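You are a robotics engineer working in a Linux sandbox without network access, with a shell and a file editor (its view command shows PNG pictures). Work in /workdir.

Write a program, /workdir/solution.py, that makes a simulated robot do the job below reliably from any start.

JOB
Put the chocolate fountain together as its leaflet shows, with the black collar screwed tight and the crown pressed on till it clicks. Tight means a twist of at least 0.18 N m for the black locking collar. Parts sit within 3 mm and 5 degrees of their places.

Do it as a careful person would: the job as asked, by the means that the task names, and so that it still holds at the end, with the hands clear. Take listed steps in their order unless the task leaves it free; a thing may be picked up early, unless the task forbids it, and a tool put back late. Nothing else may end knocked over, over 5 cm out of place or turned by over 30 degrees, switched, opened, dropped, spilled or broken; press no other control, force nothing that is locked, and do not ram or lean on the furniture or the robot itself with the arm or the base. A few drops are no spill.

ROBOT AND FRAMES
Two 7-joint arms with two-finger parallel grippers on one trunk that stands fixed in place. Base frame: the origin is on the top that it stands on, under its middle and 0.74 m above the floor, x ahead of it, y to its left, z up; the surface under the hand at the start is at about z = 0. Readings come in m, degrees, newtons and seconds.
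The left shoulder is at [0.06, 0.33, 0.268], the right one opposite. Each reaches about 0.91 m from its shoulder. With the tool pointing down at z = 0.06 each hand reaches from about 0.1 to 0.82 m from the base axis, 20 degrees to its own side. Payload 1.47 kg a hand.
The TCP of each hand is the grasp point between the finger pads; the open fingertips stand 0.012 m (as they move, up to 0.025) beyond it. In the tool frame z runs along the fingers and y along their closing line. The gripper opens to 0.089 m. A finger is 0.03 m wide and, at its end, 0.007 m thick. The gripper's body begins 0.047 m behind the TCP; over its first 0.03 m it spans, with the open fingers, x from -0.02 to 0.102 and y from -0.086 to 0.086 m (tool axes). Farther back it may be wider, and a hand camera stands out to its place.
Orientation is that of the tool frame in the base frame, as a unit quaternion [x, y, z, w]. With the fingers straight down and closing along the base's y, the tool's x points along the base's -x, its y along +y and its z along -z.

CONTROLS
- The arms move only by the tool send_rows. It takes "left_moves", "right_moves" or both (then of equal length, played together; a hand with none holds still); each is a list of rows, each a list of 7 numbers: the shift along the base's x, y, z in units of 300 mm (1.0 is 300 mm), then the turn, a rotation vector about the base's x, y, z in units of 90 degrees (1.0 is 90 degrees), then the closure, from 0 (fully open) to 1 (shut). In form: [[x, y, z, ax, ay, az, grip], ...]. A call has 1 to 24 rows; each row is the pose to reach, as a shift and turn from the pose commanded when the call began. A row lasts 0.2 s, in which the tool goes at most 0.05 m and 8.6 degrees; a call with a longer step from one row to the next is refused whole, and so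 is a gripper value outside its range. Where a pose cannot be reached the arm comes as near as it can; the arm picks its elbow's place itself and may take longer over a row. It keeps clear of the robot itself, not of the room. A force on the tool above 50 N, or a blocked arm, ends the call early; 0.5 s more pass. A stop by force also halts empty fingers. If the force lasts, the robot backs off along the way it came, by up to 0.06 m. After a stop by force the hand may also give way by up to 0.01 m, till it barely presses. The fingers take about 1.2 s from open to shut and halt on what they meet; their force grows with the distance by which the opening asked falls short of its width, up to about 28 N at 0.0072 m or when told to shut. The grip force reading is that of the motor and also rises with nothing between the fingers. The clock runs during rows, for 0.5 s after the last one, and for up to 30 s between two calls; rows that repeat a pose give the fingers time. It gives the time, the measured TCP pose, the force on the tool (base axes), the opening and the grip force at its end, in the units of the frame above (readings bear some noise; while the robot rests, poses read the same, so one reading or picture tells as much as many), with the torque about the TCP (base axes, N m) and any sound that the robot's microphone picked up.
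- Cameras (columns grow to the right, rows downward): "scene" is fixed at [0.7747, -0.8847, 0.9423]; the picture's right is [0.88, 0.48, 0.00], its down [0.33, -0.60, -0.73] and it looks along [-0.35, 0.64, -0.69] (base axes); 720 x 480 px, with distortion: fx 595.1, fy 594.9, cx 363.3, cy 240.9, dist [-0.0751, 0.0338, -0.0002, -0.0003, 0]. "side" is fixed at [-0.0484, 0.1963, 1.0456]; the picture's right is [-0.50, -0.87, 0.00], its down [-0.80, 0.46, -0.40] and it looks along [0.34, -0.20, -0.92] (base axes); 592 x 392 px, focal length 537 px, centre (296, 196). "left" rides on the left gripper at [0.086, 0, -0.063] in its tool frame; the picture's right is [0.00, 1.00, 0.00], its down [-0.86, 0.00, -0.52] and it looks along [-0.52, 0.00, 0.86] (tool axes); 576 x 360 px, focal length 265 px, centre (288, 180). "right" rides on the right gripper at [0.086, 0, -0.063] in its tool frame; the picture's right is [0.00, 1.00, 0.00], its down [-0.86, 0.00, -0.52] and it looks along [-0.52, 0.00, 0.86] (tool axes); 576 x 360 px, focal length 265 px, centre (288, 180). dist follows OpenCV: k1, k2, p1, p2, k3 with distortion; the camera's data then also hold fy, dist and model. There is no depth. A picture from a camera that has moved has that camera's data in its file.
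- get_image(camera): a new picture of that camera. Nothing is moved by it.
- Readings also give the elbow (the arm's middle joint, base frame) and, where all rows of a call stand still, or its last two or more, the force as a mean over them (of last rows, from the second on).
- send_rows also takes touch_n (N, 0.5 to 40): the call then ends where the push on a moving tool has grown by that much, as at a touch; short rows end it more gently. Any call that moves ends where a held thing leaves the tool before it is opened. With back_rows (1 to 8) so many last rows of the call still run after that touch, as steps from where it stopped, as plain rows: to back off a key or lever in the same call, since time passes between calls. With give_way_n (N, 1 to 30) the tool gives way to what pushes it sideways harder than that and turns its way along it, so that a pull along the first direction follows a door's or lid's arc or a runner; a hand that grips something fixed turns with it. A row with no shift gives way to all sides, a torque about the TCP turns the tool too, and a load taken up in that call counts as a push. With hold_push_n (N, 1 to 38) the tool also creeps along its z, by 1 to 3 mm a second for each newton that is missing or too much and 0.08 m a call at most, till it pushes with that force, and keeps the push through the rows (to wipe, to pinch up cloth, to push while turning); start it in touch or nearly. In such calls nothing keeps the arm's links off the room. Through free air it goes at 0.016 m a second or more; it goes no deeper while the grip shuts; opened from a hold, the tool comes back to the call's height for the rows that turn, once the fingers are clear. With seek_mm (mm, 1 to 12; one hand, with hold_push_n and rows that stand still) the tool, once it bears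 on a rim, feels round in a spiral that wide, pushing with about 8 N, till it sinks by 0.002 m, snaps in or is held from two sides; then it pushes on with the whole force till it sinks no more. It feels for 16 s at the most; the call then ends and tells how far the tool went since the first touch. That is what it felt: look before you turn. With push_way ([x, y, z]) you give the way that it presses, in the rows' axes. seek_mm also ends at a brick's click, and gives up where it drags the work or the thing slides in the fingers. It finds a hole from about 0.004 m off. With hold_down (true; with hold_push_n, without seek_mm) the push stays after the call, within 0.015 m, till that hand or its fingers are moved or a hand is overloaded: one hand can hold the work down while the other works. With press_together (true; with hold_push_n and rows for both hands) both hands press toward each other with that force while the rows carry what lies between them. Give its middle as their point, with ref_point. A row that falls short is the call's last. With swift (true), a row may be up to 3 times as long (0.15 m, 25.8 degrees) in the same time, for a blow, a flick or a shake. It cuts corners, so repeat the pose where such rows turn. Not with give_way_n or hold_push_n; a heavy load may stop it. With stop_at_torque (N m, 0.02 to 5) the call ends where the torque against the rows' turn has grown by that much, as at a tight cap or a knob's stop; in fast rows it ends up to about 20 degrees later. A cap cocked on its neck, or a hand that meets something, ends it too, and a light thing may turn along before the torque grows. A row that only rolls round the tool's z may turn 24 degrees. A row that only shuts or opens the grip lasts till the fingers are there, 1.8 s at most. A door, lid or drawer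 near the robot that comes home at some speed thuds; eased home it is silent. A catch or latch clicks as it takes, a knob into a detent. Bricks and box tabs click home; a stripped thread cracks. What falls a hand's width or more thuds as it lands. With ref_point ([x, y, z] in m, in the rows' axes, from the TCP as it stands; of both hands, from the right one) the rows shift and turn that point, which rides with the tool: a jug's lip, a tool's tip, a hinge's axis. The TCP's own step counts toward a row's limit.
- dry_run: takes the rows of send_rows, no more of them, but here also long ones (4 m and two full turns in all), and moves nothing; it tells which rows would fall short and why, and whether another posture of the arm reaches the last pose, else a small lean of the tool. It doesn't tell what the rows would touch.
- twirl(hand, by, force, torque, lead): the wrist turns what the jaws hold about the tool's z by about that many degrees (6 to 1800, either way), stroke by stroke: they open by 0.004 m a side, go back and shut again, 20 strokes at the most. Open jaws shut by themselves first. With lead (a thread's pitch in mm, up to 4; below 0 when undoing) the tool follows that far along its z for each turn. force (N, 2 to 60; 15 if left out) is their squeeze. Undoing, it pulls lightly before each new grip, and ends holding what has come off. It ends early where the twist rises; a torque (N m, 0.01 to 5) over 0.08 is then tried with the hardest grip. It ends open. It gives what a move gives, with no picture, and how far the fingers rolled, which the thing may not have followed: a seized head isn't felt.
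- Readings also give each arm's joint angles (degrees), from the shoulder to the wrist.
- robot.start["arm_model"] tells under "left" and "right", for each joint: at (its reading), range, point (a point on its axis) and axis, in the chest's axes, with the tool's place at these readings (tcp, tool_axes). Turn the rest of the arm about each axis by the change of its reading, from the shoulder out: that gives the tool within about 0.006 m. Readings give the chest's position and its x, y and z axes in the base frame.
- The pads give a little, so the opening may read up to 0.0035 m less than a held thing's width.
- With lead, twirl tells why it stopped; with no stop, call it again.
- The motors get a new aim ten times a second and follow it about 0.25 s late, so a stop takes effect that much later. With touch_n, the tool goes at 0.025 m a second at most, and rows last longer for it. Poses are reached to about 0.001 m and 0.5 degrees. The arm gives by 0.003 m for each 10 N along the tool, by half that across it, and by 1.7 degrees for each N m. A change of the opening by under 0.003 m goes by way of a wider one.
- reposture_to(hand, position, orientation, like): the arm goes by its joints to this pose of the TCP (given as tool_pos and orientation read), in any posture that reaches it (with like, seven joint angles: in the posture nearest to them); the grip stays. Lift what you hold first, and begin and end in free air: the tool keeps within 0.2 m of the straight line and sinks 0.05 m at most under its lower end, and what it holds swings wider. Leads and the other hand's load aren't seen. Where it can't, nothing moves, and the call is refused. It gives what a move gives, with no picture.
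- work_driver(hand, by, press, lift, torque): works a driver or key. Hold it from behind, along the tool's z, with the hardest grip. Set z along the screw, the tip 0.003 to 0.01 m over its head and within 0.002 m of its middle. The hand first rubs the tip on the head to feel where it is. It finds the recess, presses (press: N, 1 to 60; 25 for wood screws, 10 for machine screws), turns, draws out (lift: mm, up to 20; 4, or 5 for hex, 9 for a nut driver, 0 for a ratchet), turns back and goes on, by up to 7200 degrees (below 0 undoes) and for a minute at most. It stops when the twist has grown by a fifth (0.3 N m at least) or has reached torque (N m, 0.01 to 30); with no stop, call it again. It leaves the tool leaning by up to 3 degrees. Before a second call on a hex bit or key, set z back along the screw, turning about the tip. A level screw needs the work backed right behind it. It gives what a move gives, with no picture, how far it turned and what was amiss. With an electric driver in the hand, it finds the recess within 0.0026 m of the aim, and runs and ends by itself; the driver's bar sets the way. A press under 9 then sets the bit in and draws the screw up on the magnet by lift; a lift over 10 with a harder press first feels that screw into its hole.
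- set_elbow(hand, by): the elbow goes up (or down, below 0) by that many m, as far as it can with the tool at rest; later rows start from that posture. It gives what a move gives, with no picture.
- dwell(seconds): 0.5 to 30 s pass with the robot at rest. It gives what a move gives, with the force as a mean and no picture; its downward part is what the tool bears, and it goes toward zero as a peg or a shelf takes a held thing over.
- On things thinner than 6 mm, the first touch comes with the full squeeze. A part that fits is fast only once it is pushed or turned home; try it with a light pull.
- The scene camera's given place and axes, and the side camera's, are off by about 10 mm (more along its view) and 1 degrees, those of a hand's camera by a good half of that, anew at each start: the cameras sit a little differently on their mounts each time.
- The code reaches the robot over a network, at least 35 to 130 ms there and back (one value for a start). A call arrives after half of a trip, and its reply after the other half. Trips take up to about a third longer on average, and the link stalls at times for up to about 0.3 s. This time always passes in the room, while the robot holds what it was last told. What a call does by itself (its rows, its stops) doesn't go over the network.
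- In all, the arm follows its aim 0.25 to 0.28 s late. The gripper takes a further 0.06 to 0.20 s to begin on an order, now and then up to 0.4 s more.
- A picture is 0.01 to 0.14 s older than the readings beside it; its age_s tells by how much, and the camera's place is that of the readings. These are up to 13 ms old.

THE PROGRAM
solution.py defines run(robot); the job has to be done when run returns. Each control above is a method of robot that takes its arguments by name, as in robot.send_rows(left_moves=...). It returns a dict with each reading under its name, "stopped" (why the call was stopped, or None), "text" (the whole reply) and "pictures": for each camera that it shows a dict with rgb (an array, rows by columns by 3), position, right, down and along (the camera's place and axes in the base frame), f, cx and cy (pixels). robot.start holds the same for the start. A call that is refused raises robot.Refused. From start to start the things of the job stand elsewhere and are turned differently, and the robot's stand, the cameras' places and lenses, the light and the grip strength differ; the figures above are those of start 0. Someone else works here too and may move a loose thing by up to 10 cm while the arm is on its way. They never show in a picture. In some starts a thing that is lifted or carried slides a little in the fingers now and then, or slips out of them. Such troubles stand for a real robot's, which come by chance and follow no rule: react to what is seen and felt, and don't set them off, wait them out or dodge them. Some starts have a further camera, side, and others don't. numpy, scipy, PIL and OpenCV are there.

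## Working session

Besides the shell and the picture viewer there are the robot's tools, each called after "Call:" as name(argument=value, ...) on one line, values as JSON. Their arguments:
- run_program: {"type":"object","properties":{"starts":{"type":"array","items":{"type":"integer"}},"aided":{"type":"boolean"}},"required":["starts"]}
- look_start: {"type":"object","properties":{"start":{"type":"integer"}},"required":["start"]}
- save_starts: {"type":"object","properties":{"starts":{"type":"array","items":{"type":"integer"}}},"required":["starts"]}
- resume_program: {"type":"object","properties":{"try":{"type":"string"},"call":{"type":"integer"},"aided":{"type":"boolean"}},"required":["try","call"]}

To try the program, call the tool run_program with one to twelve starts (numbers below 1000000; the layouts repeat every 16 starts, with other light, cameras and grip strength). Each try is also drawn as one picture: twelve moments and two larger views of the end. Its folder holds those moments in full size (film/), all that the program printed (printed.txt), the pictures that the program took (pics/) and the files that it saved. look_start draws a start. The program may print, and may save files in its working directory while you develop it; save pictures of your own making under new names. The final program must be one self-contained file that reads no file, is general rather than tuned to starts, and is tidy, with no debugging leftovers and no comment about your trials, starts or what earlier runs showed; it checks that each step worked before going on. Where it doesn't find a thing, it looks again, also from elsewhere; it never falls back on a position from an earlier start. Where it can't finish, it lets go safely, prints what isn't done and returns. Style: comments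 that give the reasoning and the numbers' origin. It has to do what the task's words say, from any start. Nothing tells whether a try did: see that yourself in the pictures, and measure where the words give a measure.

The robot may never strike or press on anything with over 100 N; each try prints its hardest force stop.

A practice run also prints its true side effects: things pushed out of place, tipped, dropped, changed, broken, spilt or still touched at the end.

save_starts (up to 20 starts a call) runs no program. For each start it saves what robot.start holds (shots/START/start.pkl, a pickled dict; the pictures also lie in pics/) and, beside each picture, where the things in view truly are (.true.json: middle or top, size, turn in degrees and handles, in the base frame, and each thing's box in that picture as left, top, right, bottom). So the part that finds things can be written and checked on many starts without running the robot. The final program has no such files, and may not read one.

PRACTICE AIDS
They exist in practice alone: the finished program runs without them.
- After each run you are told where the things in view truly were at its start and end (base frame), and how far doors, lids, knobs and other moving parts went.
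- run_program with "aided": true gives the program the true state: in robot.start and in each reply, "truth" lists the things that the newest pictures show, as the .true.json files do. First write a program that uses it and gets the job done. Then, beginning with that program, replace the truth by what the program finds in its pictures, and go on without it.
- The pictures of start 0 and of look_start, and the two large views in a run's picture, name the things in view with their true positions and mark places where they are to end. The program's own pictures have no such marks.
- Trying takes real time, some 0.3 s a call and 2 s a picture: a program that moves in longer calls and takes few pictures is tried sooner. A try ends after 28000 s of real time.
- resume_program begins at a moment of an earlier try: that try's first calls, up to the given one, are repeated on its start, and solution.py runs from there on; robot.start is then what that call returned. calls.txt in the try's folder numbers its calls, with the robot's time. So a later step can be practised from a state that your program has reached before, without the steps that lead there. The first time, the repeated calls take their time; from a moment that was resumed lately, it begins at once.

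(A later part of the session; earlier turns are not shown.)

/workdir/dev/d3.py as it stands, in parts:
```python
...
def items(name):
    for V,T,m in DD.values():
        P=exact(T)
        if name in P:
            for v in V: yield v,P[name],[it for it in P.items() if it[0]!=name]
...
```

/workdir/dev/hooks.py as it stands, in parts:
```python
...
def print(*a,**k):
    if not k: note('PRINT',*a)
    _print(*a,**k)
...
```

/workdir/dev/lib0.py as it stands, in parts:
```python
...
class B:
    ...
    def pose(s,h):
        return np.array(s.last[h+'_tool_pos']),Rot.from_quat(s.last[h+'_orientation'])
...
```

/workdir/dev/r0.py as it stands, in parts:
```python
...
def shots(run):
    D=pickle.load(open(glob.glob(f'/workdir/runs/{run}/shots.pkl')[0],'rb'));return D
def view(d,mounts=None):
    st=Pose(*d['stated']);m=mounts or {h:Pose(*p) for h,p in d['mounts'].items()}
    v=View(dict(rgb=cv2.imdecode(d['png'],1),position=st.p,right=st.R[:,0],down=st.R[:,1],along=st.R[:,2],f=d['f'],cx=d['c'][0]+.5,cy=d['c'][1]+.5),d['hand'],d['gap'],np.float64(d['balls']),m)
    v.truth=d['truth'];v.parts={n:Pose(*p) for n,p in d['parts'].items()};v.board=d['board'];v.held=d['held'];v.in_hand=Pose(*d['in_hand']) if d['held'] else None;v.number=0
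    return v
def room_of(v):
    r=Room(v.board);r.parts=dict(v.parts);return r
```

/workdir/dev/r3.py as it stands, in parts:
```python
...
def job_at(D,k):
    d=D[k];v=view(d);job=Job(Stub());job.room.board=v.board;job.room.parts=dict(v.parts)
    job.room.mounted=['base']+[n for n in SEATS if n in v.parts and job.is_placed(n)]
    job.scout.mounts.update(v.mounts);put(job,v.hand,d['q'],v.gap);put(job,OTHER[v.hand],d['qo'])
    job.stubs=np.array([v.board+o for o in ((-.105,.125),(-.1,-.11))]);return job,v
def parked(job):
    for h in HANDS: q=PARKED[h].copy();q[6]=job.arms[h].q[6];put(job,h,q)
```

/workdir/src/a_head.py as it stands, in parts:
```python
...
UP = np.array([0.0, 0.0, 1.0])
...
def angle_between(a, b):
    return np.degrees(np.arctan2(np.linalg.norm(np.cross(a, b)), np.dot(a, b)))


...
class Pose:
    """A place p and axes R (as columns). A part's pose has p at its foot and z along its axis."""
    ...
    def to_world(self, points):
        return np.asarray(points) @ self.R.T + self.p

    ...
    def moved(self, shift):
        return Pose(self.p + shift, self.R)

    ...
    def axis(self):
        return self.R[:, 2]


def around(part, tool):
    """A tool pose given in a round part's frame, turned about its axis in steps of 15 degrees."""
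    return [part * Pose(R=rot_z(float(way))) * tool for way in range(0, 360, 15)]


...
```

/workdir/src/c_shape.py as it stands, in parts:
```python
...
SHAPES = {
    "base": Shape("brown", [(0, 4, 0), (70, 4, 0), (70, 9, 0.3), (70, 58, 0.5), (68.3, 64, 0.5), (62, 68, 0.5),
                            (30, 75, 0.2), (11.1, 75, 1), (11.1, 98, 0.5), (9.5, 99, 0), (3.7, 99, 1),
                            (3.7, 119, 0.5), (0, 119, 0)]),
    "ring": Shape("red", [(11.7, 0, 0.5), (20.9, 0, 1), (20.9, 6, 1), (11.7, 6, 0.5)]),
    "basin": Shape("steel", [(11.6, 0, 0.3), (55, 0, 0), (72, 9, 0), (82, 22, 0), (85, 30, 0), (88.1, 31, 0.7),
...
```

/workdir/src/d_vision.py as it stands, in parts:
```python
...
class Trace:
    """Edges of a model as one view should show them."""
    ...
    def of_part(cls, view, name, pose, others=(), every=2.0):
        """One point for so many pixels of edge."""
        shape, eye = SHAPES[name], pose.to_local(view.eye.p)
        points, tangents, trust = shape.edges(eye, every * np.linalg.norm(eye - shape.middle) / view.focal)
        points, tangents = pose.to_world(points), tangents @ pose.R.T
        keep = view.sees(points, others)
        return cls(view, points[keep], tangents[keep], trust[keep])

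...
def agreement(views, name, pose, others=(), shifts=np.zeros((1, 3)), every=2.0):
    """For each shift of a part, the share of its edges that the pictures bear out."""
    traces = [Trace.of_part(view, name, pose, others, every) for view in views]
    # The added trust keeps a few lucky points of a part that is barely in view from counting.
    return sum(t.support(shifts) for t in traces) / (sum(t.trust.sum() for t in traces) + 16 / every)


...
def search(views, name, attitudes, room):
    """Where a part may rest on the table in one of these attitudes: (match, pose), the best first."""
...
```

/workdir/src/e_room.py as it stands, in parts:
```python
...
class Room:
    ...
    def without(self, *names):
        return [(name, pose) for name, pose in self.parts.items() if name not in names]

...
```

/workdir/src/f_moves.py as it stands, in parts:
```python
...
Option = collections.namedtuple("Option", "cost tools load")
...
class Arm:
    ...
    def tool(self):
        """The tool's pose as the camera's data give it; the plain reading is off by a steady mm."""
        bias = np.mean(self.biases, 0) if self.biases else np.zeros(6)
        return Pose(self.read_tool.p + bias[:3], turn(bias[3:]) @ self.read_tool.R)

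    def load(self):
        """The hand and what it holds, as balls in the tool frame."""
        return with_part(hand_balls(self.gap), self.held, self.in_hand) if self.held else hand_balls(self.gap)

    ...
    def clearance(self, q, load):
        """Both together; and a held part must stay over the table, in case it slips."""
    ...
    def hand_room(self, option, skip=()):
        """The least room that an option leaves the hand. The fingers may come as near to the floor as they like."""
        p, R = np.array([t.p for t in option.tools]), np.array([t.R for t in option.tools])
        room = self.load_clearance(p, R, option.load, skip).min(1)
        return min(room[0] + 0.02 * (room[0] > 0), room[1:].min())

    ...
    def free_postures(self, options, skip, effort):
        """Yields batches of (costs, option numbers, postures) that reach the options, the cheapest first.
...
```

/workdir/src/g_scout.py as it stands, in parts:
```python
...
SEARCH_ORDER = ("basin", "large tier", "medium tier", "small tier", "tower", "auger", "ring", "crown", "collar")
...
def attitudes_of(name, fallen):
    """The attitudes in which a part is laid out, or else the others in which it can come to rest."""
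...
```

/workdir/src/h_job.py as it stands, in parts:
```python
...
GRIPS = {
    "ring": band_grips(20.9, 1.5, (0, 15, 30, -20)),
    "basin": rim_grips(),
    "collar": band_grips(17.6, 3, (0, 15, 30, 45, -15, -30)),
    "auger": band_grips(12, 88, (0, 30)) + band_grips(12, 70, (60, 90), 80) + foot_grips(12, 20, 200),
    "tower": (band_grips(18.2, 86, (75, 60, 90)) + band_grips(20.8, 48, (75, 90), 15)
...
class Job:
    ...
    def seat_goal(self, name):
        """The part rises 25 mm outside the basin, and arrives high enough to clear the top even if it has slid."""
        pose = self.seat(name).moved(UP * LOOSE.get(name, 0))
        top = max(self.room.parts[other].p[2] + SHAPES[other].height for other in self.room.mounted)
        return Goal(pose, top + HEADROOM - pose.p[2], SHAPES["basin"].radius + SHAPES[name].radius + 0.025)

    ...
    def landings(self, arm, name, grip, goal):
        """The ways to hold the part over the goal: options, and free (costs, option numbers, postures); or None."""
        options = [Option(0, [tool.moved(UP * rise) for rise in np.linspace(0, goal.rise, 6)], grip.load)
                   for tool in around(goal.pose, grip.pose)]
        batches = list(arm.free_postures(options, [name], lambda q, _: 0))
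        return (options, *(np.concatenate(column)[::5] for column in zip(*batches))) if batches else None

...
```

```bash
cd /workdir; cat dev/hooks.py dev/chaos.py dev/r3.py dev/t11.py dev/t8.py dev/r2.py; ls runs | tail -5; ls runs/024* | head -20
```

```text
# ---- development hooks: log to files, never steer
import pickle, traceback, os
np.set_printoptions(precision=1, suppress=True, linewidth=200)
NAMES={'black locking collar':'collar','brown crown cup':'crown','chocolate fountain base':'base','cream auger':'auger','large steel tier':'large tier','medium steel tier':'medium tier','small steel tier':'small tier','red sealing ring':'ring','steel chocolate basin':'basin','stepped steel tower':'tower','teal fountain board':'board','chocolate fountain leaflet':'leaflet'}
LIMITS=[110,8];TR={};SHOTS=[];LOGF=[];CTX={'clock':0,'n':0,'depth':0,'job':None,'cpu':time.process_time(),'t0':time.time(),'trouble':0}
def note(*a):
    if not LOGF: LOGF.append(open('log.txt','w'))
    print('%4.0f %4.0f'%(CTX['clock'],time.time()-CTX['t0']),'  '*CTX['depth'],*a,file=LOGF[0],flush=True)
def err(name,pose):
    t=TR.get(name)
    if pose is None: return 'none'+(' true %s t%s'%(t['centre'],t['tilt']) if t else '')
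    m=pose.to_world(SHAPES[name].middle);s='at %s tilt %.1f'%(m*1000,angle_between(pose.axis,UP))
    if t:
        c=np.array(t['centre'])
        if name=='base': c=c+.005*np.array([np.cos(np.radians(t['yaw']+90)),np.sin(np.radians(t['yaw']+90)),0])
        s+=' ERR %s dt %.0f'%((m-c)*1000,angle_between(pose.axis,UP)-t['tilt'])+(' (old)' if t['n']!=CTX['pic'] else '')
    return s
_call=Link.call
def _logged(self,control,**k):
    CTX['n']+=1;before=self.reply;raw=getattr(self.robot,control);got={}
    class R:
        Refused=self.robot.Refused
        def __getattr__(s,n):
            def f(**kk): got['r']=raw(**kk);return got['r']
            return f
    robot,self.robot=self.robot,R()
    try: return _call(self,control,**k)
    finally:
        self.robot=robot;r=got.get('r')
        if r is None: note('REFUSED',control)
        else:
            CTX['clock']=r.get('clock',CTX['clock'])
            if r.get('truth'):
                CTX['pic']=CTX['n'];t=r['truth'];t=t['things'] if isinstance(t,dict) else t
                if control=='get_image':
                    for x in t:
                        n=NAMES.get(x['name'],x['name']);o=TR.get(n);job=CTX['job']
                        if o and job and n in job.room.parts and o.get('free') and np.linalg.norm(np.subtract(o['centre'],x['centre']))>.004: note('MOVED',n,o['centre'],'->',x['centre'],'tilt',x['tilt'])
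                        TR[n]=dict(x,n=CTX['n'],free=job and n in job.room.parts)
            extra={a:b for a,b in r.items() if not a.startswith(('stops so far','head pan','stopped in','left_','right_','chest','left joints','right joints')) and a not in('pictures','text','truth','clock','stopped','arm_model')}
            h=k.get('hand') or ('left' if 'left_moves' in k else 'right')
            opts={a:b for a,b in k.items() if a not in('left_moves','right_moves','hand','position','orientation','like','camera')}
            if control!='get_image':
                q=np.array(r[h+'_joint angles']);F=np.array(r[h+'_wrist_force'])
                if extra or (r['stopped'] and 'changed by' not in r['stopped']) or control=='twirl' or np.abs(F).max()>9 or abs(r[h+'_wrist_torque'][2])>.12 or os.environ.get('ALL') or ('like' in k and np.abs(q-k['like']).max()>20):
                    note('.',CTX['n'],control,h,opts,'p',np.array(r[h+'_tool_pos'])*1000,'F',F,'T',np.array(r[h+'_wrist_torque'])*100,'gap %.1f'%(r[h+'_finger_gap']*1000),extra or '',(r['stopped'] or '')[:70],np.round(q-k['like']) if 'like' in k else '')
Link.call=_logged
def wrap(cls,meth,after=None,show=True):
    f=getattr(cls,meth)
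    def g(self,*a,**k):
        names=[x if isinstance(x,str) else x.hand for x in a if isinstance(x,(str,Arm))]
        if show: note(meth,*names);CTX['depth']+=1
        t=time.process_time()
        try: r=f(self,*a,**k)
        except Trouble as e: note('TROUBLE in',meth,e);CTX['trouble']+=3*(meth=='find');raise
        finally:
            if show: CTX['depth']-=1
        if after: after(self,r,time.process_time()-t,*a,**k)
        return r
    setattr(cls,meth,g)
def _pic(s,v,t,arm):
    if len(SHOTS)>LIMITS[0] or CTX['trouble']>LIMITS[1]: raise RuntimeError('dev limit')
    P=lambda p:(p.p,p.R)
    SHOTS.append(dict(n=CTX['n'],clock=CTX['clock'],hand=v.hand,gap=v.gap,balls=np.float32(v.robot_balls),png=cv2.imencode('.png',v.rgb)[1],stated=P(v.stated),f=v.focal,c=v.centre,
        mounts={h:P(m) for h,m in s.mounts.items()},truth=dict(TR),parts={n:P(p) for n,p in s.room.parts.items()},board=s.room.board,held=arm.held,in_hand=P(arm.in_hand) if arm.held else None,q=arm.q,qo=arm.other.q));v.number=len(SHOTS)-1
wrap(Scout,'picture',_pic,False)
def _survey(s,r,t):
    note('cpu %.0f'%t,'mounts',[(m.p*1000,Rotation.from_matrix(m.R).as_rotvec()*1000) for m in s.mounts.values()])
    for n,p in s.room.parts.items(): note('  ',n,err(n,p))
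wrap(Scout,'survey',_survey);wrap(Scout,'inspect');wrap(Scout,'find')
wrap(Scout,'confirm',lambda s,r,t,name,view:note('confirm',name,'#%d'%view.number,r,'m %.2f'%match([view],name,s.room.parts[name],s.room.without(name)),'views',len(s.seen[name]),err(name,s.room.parts[name])),False)
def _held(s,V,t,arm,**k):
    v=V[0]
    p=v.tool*arm.in_hand;g=CTX['job'].grip.pose;nom=v.tool*g.inverse();m=SHAPES[arm.held].middle
    note('held',arm.held,'#%d'%v.number,'a',*['%.2f'%agreement([u],arm.held,p,s.room.without(arm.held))[0] for u in V],'slide',(p.to_world(m)-nom.to_world(m))@v.tool.R*1000,np.degrees(np.cross(nom.axis,p.axis)@v.tool.R),err(arm.held,p))
wrap(Scout,'measure_held',_held,False)
wrap(Scout,'track',lambda s,r,t,v,*a:note('track #%d'%v[-1].number,r,err('base',s.room.parts['base'])),False)
def _shows(s,r,t,name,v):
    pose,others,sh=s.room.parts[name],s.room.without(name),grid(0.0015,0.0005,(-0.001,0,0.001))
    note('shows',name,'#%d'%v.number,r,'m %.2f'%match([v],name,pose.moved(sh[agreement([v],name,pose,others,sh).argmax()]),others),err(name,pose))
wrap(Scout,'shows',_shows,False)
def _choose(s,r,t,name):
    goal,(arm,plan,option,grip)=r
    note('chose',arm.hand,'cost %.0f'%plan.cost,'lean %.0f'%angle_between(grip.pose.axis,-UP),'width %.1f open %.1f'%(grip.width*1000,grip.opening*1000),'q',np.round(plan.posture),'goal',goal.pose.p*1000,'cpu %.0f'%t)
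wrap(Job,'choose',_choose,False)
wrap(Job,'pick',lambda s,r,t,arm,*a:note('gripped gap %.1f'%(arm.gap*1000),'F',arm.reading('wrist_force'),'grip',arm.reading('grasp_force')),False)
wrap(Job,'carry',lambda s,r,t,arm,*a:note('carried gap %.1f'%(arm.gap*1000),'q',np.round(arm.q),'F',arm.reading('wrist_force')),False)
def _sink(arm,r,t,*a):
    p=arm.tool*arm.in_hand;g=CTX['job'].seat_goal(arm.held).pose;note('sank',arm.held,r,'off',(p.p-g.p)*1000)
wrap(Arm,'sink',_sink,False)
def _wrench(arm,r,t,about):
    p=arm.tool*arm.in_hand;g=CTX['job'].seat_goal(arm.held).pose;note('  probe off',(p.p-g.p)*1000,'F',r[0],'T',r[1]*100)
wrap(Arm,'wrench',_wrench,False)
for _m in ('mount','tighten','press','press_home','set_down','withdraw'): wrap(Job,_m)
wrap(Job,'recover',lambda s,r,t:CTX.update(trouble=CTX['trouble']+1))
_print=print
def print(*a,**k):
    if not k: note('PRINT',*a)
    _print(*a,**k)
_run=run
def run(robot):
    init=Job.__init__
    def i(s,r): init(s,r);CTX['job']=s
    Job.__init__=i
    try: _run(robot)
    except Exception: note(traceback.format_exc());print('CRASH')
    note('END calls',CTX['n'],'pics',len(SHOTS),'cpu %.0f'%(time.process_time()-CTX['cpu']))
    note('TRUE',{n:(np.array(t['centre'])*1000,t['tilt']) for n,t in TR.items()})
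    pickle.dump(SHOTS,open('shots.pkl','wb'))

# ---- development only: let go of the held part at random moments, to try the recovery
LIMITS[:]=[130,16]
CH={'rng':None,'n':collections.Counter(),'due':{}}
_plain=Link.call
def _chaos(self,control,**k):
    r=_plain(self,control,**k);job=CTX['job']
    if CH['rng'] is None: CH['rng']=np.random.default_rng(int(time.time()*1e6)%2**32)
    for arm in job.arms.values():
        if arm.held and control in('send_rows','reposture_to') and (k.get('hand')==arm.hand or arm.hand+'_moves' in k) and 'touch_n' not in k:
            n=arm.held
            if n not in CH['due']: CH['due'][n]=CH['rng'].integers(1,6) if CH['rng'].random()<CHANCE.get(n,.6) else -1
            CH['due'][n]-=1
            if CH['due'][n]==0:
                part=arm.tool*arm.in_hand;note('DROP',n,part.to_world(SHAPES[n].middle)*1000,'tilt %.0f'%angle_between(part.axis,UP))
                c=1-(arm.gap+.012)/FULL_GAP
                _plain(self,'send_rows',**{arm.hand+'_moves':[[0,0,0,0,0,0,c]]*3})
                raise Trouble('the part slipped out of the fingers')
    return r
Link.call=_chaos
CHANCE={}
_recover=Job.recover
def _rec(s):
    try: _recover(s)
    finally: pass
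def _found(s,r,t,name,*a):
    x=TR.get(name);note('PRINT','FOUND',name,err(name,s.room.parts.get(name)))
wrap(Scout,'find',_found,False)
# a job as it stood at a shot
exec(open('/workdir/dev/r0.py').read())
class Stub:
    class Refused(Exception): pass
    def __init__(s): s.start={}
def put(job,h,q,gap=.088):
    p,R=forward(h,q);job.link.reply.update({h+'_joint angles':np.array(q),h+'_tool_pos':p,h+'_orientation':Rotation.from_matrix(R).as_quat(),h+'_finger_gap':gap})
def job_at(D,k):
    d=D[k];v=view(d);job=Job(Stub());job.room.board=v.board;job.room.parts=dict(v.parts)
    job.room.mounted=['base']+[n for n in SEATS if n in v.parts and job.is_placed(n)]
    job.scout.mounts.update(v.mounts);put(job,v.hand,d['q'],v.gap);put(job,OTHER[v.hand],d['qo'])
    job.stubs=np.array([v.board+o for o in ((-.105,.125),(-.1,-.11))]);return job,v
def parked(job):
    for h in HANDS: q=PARKED[h].copy();q[6]=job.arms[h].q[6];put(job,h,q)
exec(open('/workdir/dev/r3.py').read())
for run,k,name in (('022_start14',52,'tower'),('022_start1',27,'tower'),('022_start2',34,'medium tier'),('022_start10',18,'collar')):
    D=shots(run);job,v=job_at(D,k);parked(job)
    goal,(arm,plan,option,grip)=job.choose(name);print(run,arm.hand,plan.cost,plan.posture.round(),'entry',plan.entry.round(),'was',D[k]['q'].round(),'room',arm.hand_room(option,[name])*1000)
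    put(job,v.hand,D[k]['q'],v.gap);planned=job.room.parts[name];pose=Pose(*D[k+1]['parts'][name]) if k+1<len(D) else planned;middle=SHAPES[name].middle
    shift = pose.to_world(middle) - planned.to_world(middle)
    tools = [tool.turned(swing(planned.axis, pose.axis), planned.to_world(middle)).moved(shift) for tool in option.tools]
    print('  shift',shift*1000,angle_between(planned.axis,pose.axis),'room',arm.hand_room(option._replace(tools=tools),[name])*1000,'off entry',(arm.tool.p-option.tools[-1].p)*1000,(v.tool.p-option.tools[-1].p)*1000)
    q=arm.q
    for t in tools[::-1]:
        leg=follow(arm.hand,q,t)
        if leg is None: print('  no follow');break
        print('  ',leg[-1].round(),arm.link_clearance(leg).min(1)*1000);q=leg[-1]
exec(open('/workdir/dev/t2.py').read().split("if __name__")[0])
for n in map(int,sys.argv[1:]):
    job,T=setup(n)
    for name in list(SEATS)[:4]: job.room.parts[name]=job.seat(name);job.room.mounted.append(name)
    t=time.time()
    try:
        goal,(arm,plan,option,grip)=job.choose('tower')
        print(n,arm.hand,round(plan.cost),'lean',round(angle_between(grip.pose.axis,-UP)),'w',grip.width,grip.opening,'tool',option.tools[0].p.round(3),option.tools[0].axis.round(2),option.tools[0].R[:,0].round(2),plan.posture.round(),'goal',goal.pose.p.round(3),goal.pose.axis.round(2),'room %.3f'%arm.hand_room(option,['tower']),'%.0fs'%(time.time()-t),flush=True)
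    except Trouble as e: print(n,e)
# r2.py run cols k shot[:name[:box]]...   draws shots with the model at the believed pose
exec(open('/workdir/dev/r0.py').read())
D=shots(sys.argv[1]);I=[];k=float(sys.argv[3])
for a in sys.argv[4:]:
    a=a.split(':');v=view(D[int(a[0])]);P=dict(v.parts)
    if v.held: P[v.held]=v.tool*v.in_hand
    tr=[Trace.of_part(v,n,P[n],[it for it in P.items() if it[0]!=n],every=5) for n in (a[1].split(',') if len(a)>1 and a[1] else []) if n in P]
    im=draw(v,tr,box=(576,360),k=int(k),gam=.8) if k>1 else draw(v,tr,k=1,gam=.8)
    im=np.ascontiguousarray(im[::-1,::-1]);cv2.putText(im,a[0],(4,14),0,.5,(0,255,255),1);I.append(im)
sheet(I,int(sys.argv[2]))
024_start36
024_start37
024_start41
024_start42
024_start44
runs/024_start32:
calls.txt
film
film.png
log.txt
pics
printed.txt
shots.pkl
solution.py

runs/024_start34:
calls.txt
film
film.png
log.txt
pics
printed.txt
shots.pkl
solution.py
```

```bash
cd /workdir; tail -60 runs/024_start36/log.txt | cut -c1-260; cat dev/r0.py; cat dev/t2.py
```

```text
 412  695    gripped gap 22.8 F [-0.2 -0.2 -0.6] grip 28.4
 419  709    carried gap 22.8 q [  1.  -4.  43. 113.   3.  70.  43.] F [ 0.4  0.8 -0.5]
 419  712    track #32 True at [385.    2.9  68.5] tilt 0.0 ERR [ 0.   0.9 -0.5] dt 0
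 419  712    held auger #32 a 0.48 slide [-0.8  0.2  0.1] [ 0.1 -0.3 -0. ] at [385.9   3.5 222.1] tilt 0.3 ERR [-1.1  0.5 -0.9] dt 0
 427  727    sank auger True off [-0.9  0.2 -0.2]
 430  734    track #33 True at [384.6   3.3  68.5] tilt 0.0 ERR [-0.4  1.3 -0.5] dt 0
 430  735    shows auger #33 True m 0.60 at [384.6   3.3 173. ] tilt 0.0 ERR [-0.4  0.3  0. ] dt 0
 430  735  mount tower
 434  857    TROUBLE in choose neither arm can take the tower from where it lies
 434  857    PRINT While fitting the tower: neither arm can take the tower from where it lies.
 434  857    recover
 434  857    find tower
 434  903  Traceback (most recent call last):
  File "solution.py", line 1936, in run
    try: _run(robot)
         ~~~~^^^^^^^
  File "solution.py", line 1824, in run
    job.assemble()
    ~~~~~~~~~~~~^^
  File "solution.py", line 1808, in assemble
    self.mount(name)
    ~~~~~~~~~~^^^^^^
  File "solution.py", line 1885, in g
    try: r=f(self,*a,**k)
           ~^^^^^^^^^^^^^
  File "solution.py", line 1788, in mount
    self.scout.find(name, self.seat(name))
    ~~~~~~~~~~~~~~~^^^^^^^^^^^^^^^^^^^^^^^
  File "solution.py", line 1885, in g
    try: r=f(self,*a,**k)
           ~^^^^^^^^^^^^^
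  File "solution.py", line 1885, in g
    try: r=f(self,*a,**k)
           ~^^^^^^^^^^^^^
  File "solution.py", line 1288, in find
    found = [item for fallen in (False, True) for item in search(views, name, attitudes_of(name, fallen), room)]
                                                          ~~~~~~^^^^^^^^^^^^^^^^^^^^^^^^^^^^^^^^^^^^^^^^^^^^^^^
  File "solution.py", line 732, in search
    places = list(ColourMap(views, shape.colour, room.ground(), masked + [room.leaflet()]).places(name, attitudes, 7))
  File "solution.py", line 667, in places
    scores = np.array([sum(cv2.warpAffine(self.at(z), np.array([[1, 0, -y / self.CELL], [0, 1, -x / self.CELL]]),
                       ~~~^^^^^^^^^^^^^^^^^^^^^^^^^^^^^^^^^^^^^^^^^^^^^^^^^^^^^^^^^^^^^^^^^^^^^^^^^^^^^^^^^^^^^^^
                                          self.ground.shape[1::-1])
                                          ^^^^^^^^^^^^^^^^^^^^^^^^^
                           for x, y, z in attitude.to_world(shape.body)) for attitude in attitudes])
                           ^^^^^^^^^^^^^^^^^^^^^^^^^^^^^^^^^^^^^^^^^^^^^
  File "solution.py", line 667, in <genexpr>
    scores = np.array([sum(cv2.warpAffine(self.at(z), np.array([[1, 0, -y / self.CELL], [0, 1, -x / self.CELL]]),
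                           ~~~~~~~~~~~~~~^^^^^^^^^^^^^^^^^^^^^^^^^^^^^^^^^^^^^^^^^^^^^^^^^^^^^^^^^^^^^^^^^^^^^^^^
                                          self.ground.shape[1::-1])
                                          ^^^^^^^^^^^^^^^^^^^^^^^^^
cv2.error: OpenCV(4.12.0) :-1: error: (-5:Bad argument) in function 'warpAffine'
> Overload resolution failed:
>  - src is not a numpy array, neither a scalar
>  - Expected Ptr<cv::UMat> for argument 'src'


 434  903  PRINT CRASH
 434  903  END calls 188 pics 34 cpu 161
 434  903  TRUE {'ring': (array([385.,   1.,  87.]), 0), 'basin': (array([385.,   3., 106.]), 0), 'auger': (array([385.,   3., 173.]), 0), 'tower': (array([  74., -204.,   21.]), 94), 'large tier': (array([ 450., -173.,   25.]), 0), 'medium tier': (array([ 445
# load the shots of a whole run
exec(open('/workdir/dev/d1.py').read().replace("'abcde'","'abcdefgh'"))
def shots(run):
    D=pickle.load(open(glob.glob(f'/workdir/runs/{run}/shots.pkl')[0],'rb'));return D
def view(d,mounts=None):
    st=Pose(*d['stated']);m=mounts or {h:Pose(*p) for h,p in d['mounts'].items()}
    v=View(dict(rgb=cv2.imdecode(d['png'],1),position=st.p,right=st.R[:,0],down=st.R[:,1],along=st.R[:,2],f=d['f'],cx=d['c'][0]+.5,cy=d['c'][1]+.5),d['hand'],d['gap'],np.float64(d['balls']),m)
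    v.truth=d['truth'];v.parts={n:Pose(*p) for n,p in d['parts'].items()};v.board=d['board'];v.held=d['held'];v.in_hand=Pose(*d['in_hand']) if d['held'] else None;v.number=0
    return v
def room_of(v):
    r=Room(v.board);r.parts=dict(v.parts);return r
# offline: plans for all parts from the true layouts
exec(open('/workdir/dev/d1.py').read().replace("'abcde'","'abcdefgh'"))
class Stub:
    class Refused(Exception): pass
    def __init__(s):
        s.start={}
        for h in HANDS:
            q=PARKED[h].copy();q[6]=-140;p,R=forward(h,q);s.start.update({h+'_joint angles':q,h+'_tool_pos':p,h+'_orientation':Rotation.from_matrix(R).as_quat(),h+'_finger_gap':.088})
def setup(n):
    T=layout(n);job=Job(Stub());job.room.board=np.array(T['board']['centre'][:2]);P=job.room.parts
    for k in ['base',*SEATS]: P[k]=true_pose(k,T[k])
    P.update(exact(T));job.stubs=np.array([P[k].p[:2] for k in ('ring','auger')]);return job,T
if __name__=='__main__':
  for n in map(int,sys.argv[1:]):
    job,T=setup(n);out=[];t0=time.time()
    for name in SEATS:
        t=time.time()
        try:
            goal,(arm,plan,option,grip)=job.choose(name)
            out.append('%s %s%.0f l%.0f w%.0f%s%s %.0fs'%(name[:3],arm.hand[0],plan.cost,angle_between(grip.pose.axis,-UP),grip.width*1000,'n'*int(grip.opening-grip.width<.01),'' if goal.aside else ' STAGE',time.time()-t))
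        except Trouble as e: out.append(name+' FAIL')
        job.room.parts[name]=job.seat(name);job.room.mounted.append(name)
    print(n,' | '.join(out),flush=True)
```

```bash
cd /workdir; cat > dev/t17.py <<'E'
exec(open('/workdir/dev/r3.py').read())
D=shots('024_start36');job,v=job_at(D,len(D)-1)
print({n:(p.p.round(3),p.axis.round(2)) for n,p in job.room.parts.items()},job.room.mounted,job.room.board)
print(v.hand,D[-1]['q'],D[-1]['qo'])
for h,a in job.arms.items():
    print(h,a.clearance(np.array([a.q]),a.load()).ravel()*1000)
parked(job)
for h,a in job.arms.items():
    print(h,a.q,a.clearance(np.array([a.q]),a.load()).ravel()*1000)
name='tower'
goal=job.seat_goal(name);pose=job.room.parts[name]
for arm in job.arms.values():
  for k,grip in enumerate(GRIPS[name]):
    own=[Option(0,[tool.moved(-tool.axis*.06*s) for s in (0,.5,1)],grip.load) for tool in around(pose,grip.pose)]
    rooms=[arm.hand_room(o,[name]) for o in own]
    own=[o for o,r in zip(own,rooms) if r>0]
    n=sum(len(b[0]) for b in arm.free_postures(own,[name],lambda q,_:0)) if own else 0
    print(arm.hand,k,round(angle_between(grip.pose.axis,-UP)),grip.width,'free',len(own),'max room %.1f'%(max(rooms)*1000),'postures',n,'land',bool(own) and job.landings(arm,name,grip,goal) is not None)
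E
python3 dev/t17.py; grep -n "tower" runs/024_start36/log.txt | head -20 | cut -c1-200; tail -20 runs/024_start36/calls.txt | cut -c1-250
```

```text
{'base': (array([0.39, 0.  , 0.01]), array([0., 0., 1.])), 'large tier': (array([ 0.45, -0.17,  0.01]), array([0., 0., 1.])), 'medium tier': (array([ 0.45, -0.33,  0.01]), array([0., 0., 1.])), 'small tier': (array([ 0.23, -0.36,  0.01]), array([-0.02, -0.02,  1.  ])), 'tower': (array([-0.  ,  0.39, -0.01]), array([-0.03,  0.07,  1.  ])), 'crown': (array([ 0.12,  0.16, -0.  ]), array([0.01, 0.01, 1.  ])), 'ring': (array([0.39, 0.  , 0.08]), array([0., 0., 1.])), 'basin': (array([0.39, 0.  , 0.09]), array([0., 0., 1.])), 'collar': (array([0.39, 0.  , 0.09]), array([0., 0., 1.])), 'auger': (array([0.39, 0.  , 0.11]), array([0., 0., 1.]))} ['base', 'ring', 'basin', 'collar', 'auger'] [0.38 0.  ]
left [  1.7  -5.   41.9 108.9   3.2  74.7  42.5] [-23.8 -20.7  -0.4  71.2  -0.6  89.3 -32.3]
right [ 206.    684.26  465.18  189.74  121.08  280.88  314.83  319.44  198.46  585.25  391.08  343.21  268.66  339.12  317.74  244.65  343.89  257.99  658.25  859.78  593.29
  605.69  348.14  649.16  658.44  630.94  643.99 1009.33  884.36  710.72  645.68  698.29  599.4   498.25  343.18]
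left [206.    95.95 316.71 184.76 184.45 271.2  374.57 439.68 484.    78.24 197.87 309.05 279.57 291.05 162.21 245.65 263.75 280.95 268.83 424.45 219.54 370.39 300.84 151.53
 255.37 344.09 400.22 516.19 351.14 188.11 161.82 170.2   42.5  355.51 269.99]
right [-25.  -20.    0.   70.    0.   90.  -32.3] [ 206.    684.7   463.71  191.8   123.92  280.23  313.7   318.05  198.18  586.22  391.6   342.55  268.    338.45  317.01  244.76  344.89  364.08  660.39  861.31  595.76
  607.56  347.89  651.75  660.85  633.09  646.15 1012.18  887.38  713.33  648.28  700.9   602.34  500.24  447.11]
left [22.  -5.   5.  50.   0.  75.  42.5] [206.    61.69 499.36 179.76 161.53 324.4  519.11 636.36 583.12  78.24 205.55 387.2  312.82 383.91 365.56 245.27 355.49 364.08 751.17 266.93 605.54 518.56 306.52 641.06
 760.04 827.73 883.81 769.83 799.26 682.9  641.08 665.9  541.86 604.44 420.84]
right 0 75 0.0364 free 0 max room -18.9 postures 0 land False
right 1 75 0.0364 free 0 max room -17.4 postures 0 land False
right 2 60 0.0364 free 0 max room -16.2 postures 0 land False
right 3 60 0.0364 free 0 max room -13.0 postures 0 land False
right 4 90 0.0364 free 0 max room -20.0 postures 0 land False
right 5 90 0.0364 free 0 max room -17.8 postures 0 land False
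right 6 75 0.0416 free 0 max room -21.5 postures 0 land False
right 7 75 0.0416 free 0 max room -20.1 postures 0 land False
right 8 90 0.0416 free 0 max room -24.4 postures 0 land False
right 9 90 0.0416 free 0 max room -21.1 postures 0 land False
right 10 0 0.0312 free 0 max room -25.7 postures 0 land False
right 11 0 0.0312 free 0 max room -25.7 postures 0 land False
right 12 25 0.0312 free 0 max room -16.0 postures 0 land False
right 13 25 0.0312 free 0 max room -12.7 postures 0 land False
right 14 50 0.0312 free 0 max room -6.1 postures 0 land False
right 15 50 0.0312 free 0 max room -5.7 postures 0 land False
right 16 90 0.047 free 0 max room -46.8 postures 0 land False
right 17 90 0.047 free 0 max room -46.8 postures 0 land False
right 18 90 0.047 free 0 max room -93.4 postures 0 land False
right 19 90 0.047 free 0 max room -93.4 postures 0 land False
right 20 115 0.047 free 0 max room -112.7 postures 0 land False
right 21 115 0.047 free 0 max room -112.7 postures 0 land False
right 22 115 0.047 free 0 max room -149.6 postures 0 land False
right 23 115 0.047 free 0 max room -149.6 postures 0 land False
right 24 140 0.047 free 0 max room -171.6 postures 0 land False
right 25 140 0.047 free 0 max room -171.6 postures 0 land False
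right 26 140 0.047 free 0 max room -183.3 postures 0 land False
right 27 140 0.047 free 0 max room -183.3 postures 0 land False
left 0 75 0.0364 free 0 max room -18.9 postures 0 land False
left 1 75 0.0364 free 0 max room -17.4 postures 0 land False
left 2 60 0.0364 free 0 max room -16.2 postures 0 land False
left 3 60 0.0364 free 0 max room -13.0 postures 0 land False
left 4 90 0.0364 free 0 max room -20.0 postures 0 land False
left 5 90 0.0364 free 0 max room -17.8 postures 0 land False
left 6 75 0.0416 free 0 max room -21.5 postures 0 land False
left 7 75 0.0416 free 0 max room -20.1 postures 0 land False
left 8 90 0.0416 free 0 max room -24.4 postures 0 land False
left 9 90 0.0416 free 0 max room -21.1 postures 0 land False
left 10 0 0.0312 free 0 max room -18.6 postures 0 land False
left 11 0 0.0312 free 0 max room -18.6 postures 0 land False
left 12 25 0.0312 free 0 max room -15.3 postures 0 land False
left 13 25 0.0312 free 0 max room -12.7 postures 0 land False
left 14 50 0.0312 free 0 max room -6.1 postures 0 land False
left 15 50 0.0312 free 0 max room -5.7 postures 0 land False
left 16 90 0.047 free 0 max room -46.8 postures 0 land False
left 17 90 0.047 free 0 max room -46.8 postures 0 land False
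left 18 90 0.047 free 0 max room -93.4 postures 0 land False
left 19 90 0.047 free 0 max room -93.4 postures 0 land False
left 20 115 0.047 free 0 max room -112.7 postures 0 land False
left 21 115 0.047 free 0 max room -112.7 postures 0 land False
left 22 115 0.047 free 0 max room -149.6 postures 0 land False
left 23 115 0.047 free 0 max room -149.6 postures 0 land False
left 24 140 0.047 free 0 max room -171.6 postures 0 land False
left 25 140 0.047 free 0 max room -171.6 postures 0 land False
left 26 140 0.047 free 0 max room -183.3 postures 0 land False
left 27 140 0.047 free 0 max room -183.3 postures 0 land False
2:  59  131    inspect tower
14: 130  217     tower at [ -4.9 390.   65.3] tilt 4.2 ERR [-78.9 594.   44.3] dt -90
85: 430  735  mount tower
86: 434  857    TROUBLE in choose neither arm can take the tower from where it lies
87: 434  857    PRINT While fitting the tower: neither arm can take the tower from where it lies.
89: 434  857    find tower
137: 434  903  TRUE {'ring': (array([385.,   1.,  87.]), 0), 'basin': (array([385.,   3., 106.]), 0), 'auger': (array([385.,   3., 173.]), 0), 'tower': (array([  74., -204.,   21.]), 94), 'large tier'
169 401.6 s reposture_to
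170 403.8 s reposture_to
171 405.9 s send_rows
172 406.3 s get_image
173 407.9 s send_rows
174 409.9 s send_rows
175 411.6 s send_rows
176 412.9 s send_rows
177 415.0 s reposture_to
178 416.8 s send_rows
179 418.7 s send_rows
180 419.1 s get_image
181 420.8 s send_rows
182 422.0 s send_rows
183 427.0 s send_rows
184 428.4 s send_rows
185 430.1 s send_rows
186 430.6 s get_image
187 432.9 s reposture_to
188 434.3 s reposture_to
```

```bash
cd /workdir; head -22 runs/024_start36/log.txt | cut -c1-220; sed -n 85,95p runs/024_start36/log.txt | cut -c1-200; python3 dev/r2.py 024_start36 3 1 0:tower 1:tower 2:tower 3:tower 4:tower 5:tower 12:tower 13:tower 14:tower
```

```text
   0    0  survey
  59  131    inspect tower
  59  135      TROUBLE in inspect the left arm finds no free way
  59  135    find collar
 120  204      inspect collar
 130  217        confirm collar #18 True m 0.45 views 4 at [167.3 -24.1   7.5] tilt 0.0 ERR [-0.7  0.9 -0.5] dt 0
 130  217    PRINT FOUND collar at [167.3 -24.1   7.5] tilt 0.0 ERR [-0.7  0.9 -0.5] dt 0
 130  217  cpu 34 mounts [(array([-4.1,  4.6, 11. ]), array([-2.3,  9.7, -7.9])), (array([ 1. ,  1.7, -4.7]), array([-0.1,  9. , -0.2]))]
 130  217     base at [385.    2.5  68.5] tilt 0.0 ERR [ 0.   0.5 -0.5] dt 0
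 130  217     basin at [430.  202.6  25.3] tilt 0.0 ERR [-0.   0.6 -0.7] dt 0
 130  217     large tier at [ 449.7 -172.4   24.5] tilt 0.0 ERR [-0.3  0.6 -0.5] dt 0
 130  217     medium tier at [ 444.7 -324.6   24. ] tilt 0.0 ERR [-0.3  1.4  0. ] dt 0
 130  217     small tier at [ 227.5 -358.5   22.3] tilt 1.8 ERR [ 0.5  0.5 -0.7] dt 2
 130  217     tower at [ -4.9 390.   65.3] tilt 4.2 ERR [-78.9 594.   44.3] dt -90
 130  217     auger at [ 273.5 -108.6   72. ] tilt 0.3 ERR [-1.5 -0.6 -1. ] dt 0
 130  217     ring at [269.8 128.2  17.2] tilt 1.7 ERR [-0.2  1.2 -1.8] dt 2
 130  217     crown at [125.6 157.3  10.2] tilt 0.7 ERR [-0.4  0.3 -1.8] dt 1
 130  217     collar at [167.3 -24.1   7.5] tilt 0.0 ERR [-0.7  0.9 -0.5] dt 0
 130  217  mount ring
 135  227    chose right cost 121 lean 0 width 41.8 open 57.8 q [ 52.  23.  14. 122.  -9.  34. -48.] goal [385.    2.5  84. ] cpu 3
 144  239    confirm ring #19 True m 0.77 views 4 at [268.6 127.3  19.1] tilt 4.6 ERR [-1.4  0.3  0.1] dt 5
 150  244    gripped gap 42.1 F [-1.2 -0.7  0. ] grip 27.8
 430  735  mount tower
 434  857    TROUBLE in choose neither arm can take the tower from where it lies
 434  857    PRINT While fitting the tower: neither arm can take the tower from where it lies.
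 434  857    recover
 434  857    find tower
 434  903  Traceback (most recent call last):
  File "solution.py", line 1936, in run
    try: _run(robot)
         ~~~~^^^^^^^
  File "solution.py", line 1824, in run
    job.assemble()
```

View /workdir/dev/v.png

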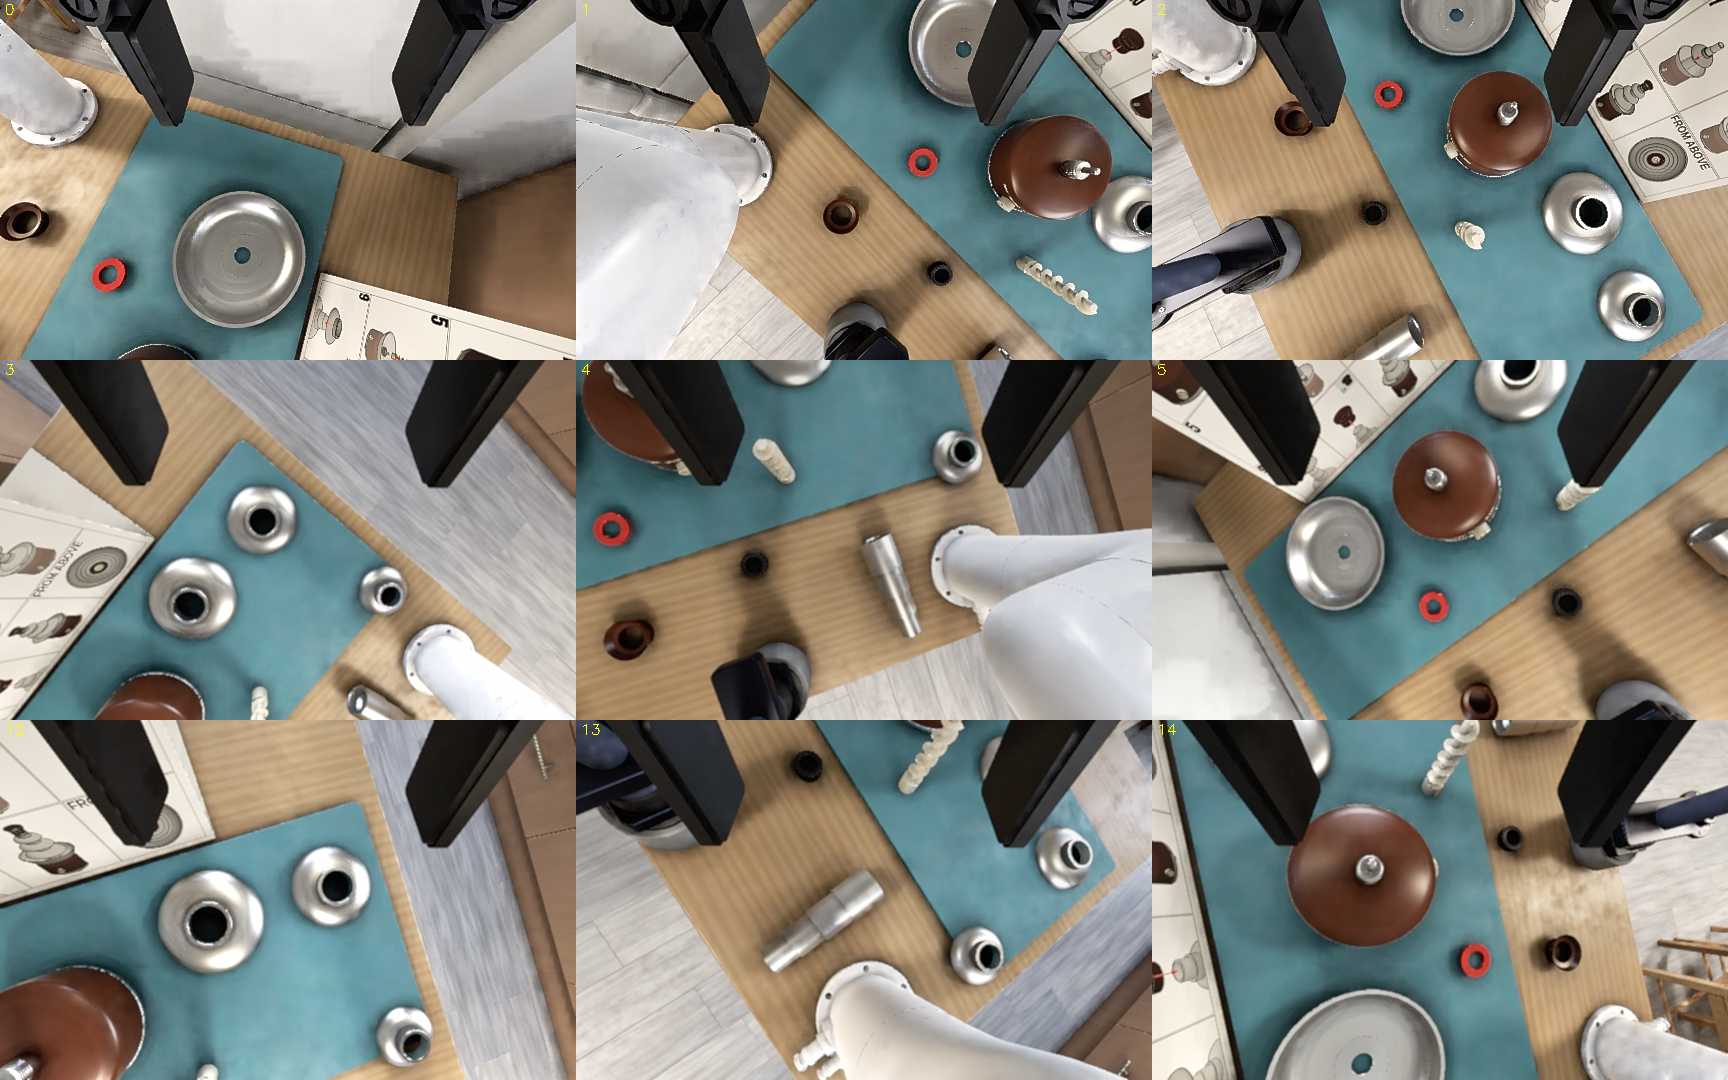

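```bash
cd /workdir; cat dev/t15.py; cat > dev/t18.py <<'E'
exec(open('/workdir/dev/r3.py').read())
D=shots(sys.argv[1]);m={h:Pose(*p) for h,p in D[12]['mounts'].items()}
V=[view(d,m) for d in D[:12]];v=view(D[12]);room=room_of(v)
for n in SEARCH_ORDER[4:]: room.parts.pop(n,None)
for s,p in search(V,'tower',attitudes_of('tower',False),room):
    print('%.2f'%s,p.to_world(SHAPES['tower'].middle).round(3),p.axis.round(2),['%.2f/%d'%(agreement([u],'tower',p,room.without('tower'))[0],len(Trace.of_part(u,'tower',p,room.without('tower')).points)) for u in V])
print(v.truth['tower'])
E
python3 dev/t18.py 024_start36
```

```text
# replay the survey's search on recorded runs
exec(open('/workdir/dev/r3.py').read())
for run in sys.argv[1:]:
    D=shots(run);job,v=job_at(D,12);V=[view(d,v.mounts) for d in D[:12]];room=job.room;T=D[11]['truth'];room.parts={'base':room.parts['base']};out=[];t0=time.time()
    for n in SEARCH_ORDER:
        f=search(V,n,attitudes_of(n,False),room)
        if not f: out.append(n[:3]+' NONE');continue
        e=np.linalg.norm(f[0][1].to_world(SHAPES[n].middle)-T[n]['centre'])*1000
        out.append('%s %.2f%s'%(n[:3],f[0][0],' ERR%.0f'%e if e>3 else ''))
        if f[0][0]>LIKELY: room.parts[n]=f[0][1]
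    print(run,' | '.join(out),'%.0fs'%(time.time()-t0),flush=True)
0.58 [-0.01  0.39  0.07] [-0.03  0.07  1.  ] ['0.64/34', '0.00/0', '0.28/6', '0.00/0', '0.00/0', '0.00/0', '0.00/0', '0.00/0', '0.00/0', '0.00/0', '0.00/0', '0.00/0']
0.54 [ 0.07 -0.2   0.02] [-1.   -0.07 -0.07] ['0.00/0', '0.54/41', '0.59/147', '0.67/122', '0.52/285', '0.65/88', '0.00/0', '0.47/85', '0.46/186', '0.00/0', '0.00/0', '0.66/151']
0.54 [ 0.07 -0.2   0.02] [-1.   -0.07 -0.07] ['0.00/0', '0.54/41', '0.59/147', '0.67/122', '0.52/285', '0.65/88', '0.00/0', '0.47/85', '0.46/186', '0.00/0', '0.00/0', '0.66/151']
0.44 [ 0.45 -0.33  0.07] [0.01 0.   1.  ] ['0.00/0', '0.00/0', '0.25/146', '0.70/249', '0.00/0', '0.00/0', '0.22/114', '0.00/0', '0.00/0', '0.00/0', '0.00/0', '0.00/0']
0.39 [ 0.08 -0.22  0.02] [ 0.92  0.38 -0.08] ['0.00/0', '0.46/37', '0.42/126', '0.45/171', '0.41/297', '0.41/83', '0.00/0', '0.34/134', '0.40/206', '0.00/0', '0.00/0', '0.44/200']
0.36 [ 0.09 -0.22  0.02] [ 0.93  0.36 -0.08] ['0.00/0', '0.28/58', '0.39/134', '0.40/182', '0.37/256', '0.37/91', '0.00/0', '0.36/153', '0.40/208', '0.00/0', '0.00/0', '0.40/209']
0.35 [ 0.14 -0.2   0.02] [-0.99 -0.11 -0.05] ['0.00/0', '0.46/114', '0.45/218', '0.32/195', '0.45/226', '0.38/173', '0.31/116', '0.27/180', '0.37/200', '0.00/0', '0.21/24', '0.36/207']
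0.28 [ 0.14 -0.2   0.02] [-0.99 -0.08 -0.11] ['0.00/0', '0.17/119', '0.30/224', '0.37/211', '0.28/296', '0.24/178', '0.20/120', '0.35/192', '0.31/203', '0.00/0', '0.05/17', '0.44/207']
0.26 [ 0.14 -0.19  0.02] [ 0.79  0.61 -0.09] ['0.00/0', '0.30/125', '0.30/217', '0.27/226', '0.28/245', '0.26/179', '0.15/97', '0.29/152', '0.27/225', '0.00/0', '0.20/94', '0.34/226']
{'name': 'stepped steel tower', 'centre': [0.074, -0.204, 0.021], 'size': [0.047, 0.047, 0.15], 'yaw': 97.0, 'tilt': 94, 'foot_top_z': [-0.016, 0.059], 'n': 45, 'free': True}
```

```bash
cd /workdir; grep -n "confirm tower\|held tower\|chose\|gripped\|carried" runs/024_start41/log.txt | sed -n '/ 5[2-9][0-9] \| 6[0-9][0-9] /p' | cut -c1-220; grep -n "confirm crown" runs/024_start35/log.txt | cut -c1-200; grep -n "small tier" runs/024_start34/log.txt | cut -c1-200; python3 dev/sum.py 024_start34 100 | tail -22 | cut -c1-200
```

```text
71: 307  536    chose right cost 122 lean 30 width 35.2 open 51.2 q [ 60.  30.  13. 110. -31.  66. 152.] goal [384.2   1.8  99. ] cpu 3
73: 323  551    gripped gap 35.9 F [-0.1 -0.1  0.5] grip 28.0
74: 330  560    carried gap 35.9 q [ 49.  16.   9. 104. -24.  82. 141.] F [ 0.   0.2 -0.1]
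102: 527  947    carried gap 22.9 q [ 38.  -4.   7. 113.   0.  70. 120.] F [-0.1  0.1 -0.8]
109: 543  978    chose left cost 170 lean 75 width 36.4 open 52.4 q [ 45.  26.  50. 131. -58.  47. -48.] goal [384.6   3.4  93. ] cpu 4
111: 561  999    confirm tower #42 True m 0.58 views 4 at [ 109.3 -117.7   20.5] tilt 93.6 ERR [ 0.3  0.3 -1.5] dt -0
112: 566 1004    gripped gap 36.5 F [0.3 0.1 0.2] grip 27.5
119: 602 1060        confirm tower #45 True m 0.66 views 3 at [ 110.5 -120.5   16.6] tilt 97.3 ERR [ 2.5 -0.5 -5.4] dt 3
121: 606 1069    chose left cost 165 lean 75 width 41.6 open 57.6 q [ 45.  25.  45. 131. -63.  45. -52.] goal [384.6   3.4  93. ] cpu 4
123: 622 1093    confirm tower #46 True m 0.56 views 4 at [ 110.  -120.6   17.3] tilt 96.2 ERR [ 2.  -0.6 -4.7] dt 2
124: 628 1101    gripped gap 41.4 F [ 0.3  0.5 -0.3] grip 27.5
131: 660 1164        confirm tower #49 True m 0.62 views 3 at [ 104.1 -255.1   21. ] tilt 93.7 ERR [ 0.1 -0.1  0. ] dt -0
193: 840 1553    confirm crown #66 True m 0.65 views 4 at [202.3 355.3  18.8] tilt 21.9 ERR [ 0.3  0.3 -0.2] dt -0
200: 873 1604        confirm crown #69 True m 0.54 views 3 at [192.4 293.3  21.1] tilt 78.0 ERR [ 1.4  1.3 -0.9] dt 5
207: 922 1706        confirm crown #72 False m 0.25 views 2 at [185.4 289.7  16.5] tilt 18.6 ERR [-5.6 -2.3 -5.5] dt -54
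208: 935 1719        confirm crown #73 False m 0.32 views 2 at [185.4 289.7  16.5] tilt 18.6 ERR [-5.6 -2.3 -5.5] dt -54
210:1003 1816        confirm crown #80 True m 0.44 views 4 at [317.1 -35.4 124.1] tilt 93.4 ERR [ 126.1 -327.4  102.1] dt 20
9:  80  151     small tier at [ 181.  -355.7   22.4] tilt 2.5 ERR [-1.   0.3 -0.6] dt 3
228:1169 2156  mount small tier
230:1178 2171    confirm small tier #85 True m 0.65 views 4 at [ 182.1 -356.1   23. ] tilt 0.0 ERR [ 0.1 -0.1  0. ] dt 0
232:1188 2188    DROP small tier [ 568.8 -243.3  407.6] tilt 46
235:1191 2192    PRINT While fitting the small tier: the part slipped out of the fingers.
237:1195 2196    find small tier
276:1200 2205  TRUE {'ring': (array([336.,   2.,  87.]), 0), 'basin': (array([335.,   1., 106.]), 0), 'auger': (array([335.,   1., 173.]), 0), 'tower': (array([334.,   1., 168.]), 0), 'large tier': (a
```

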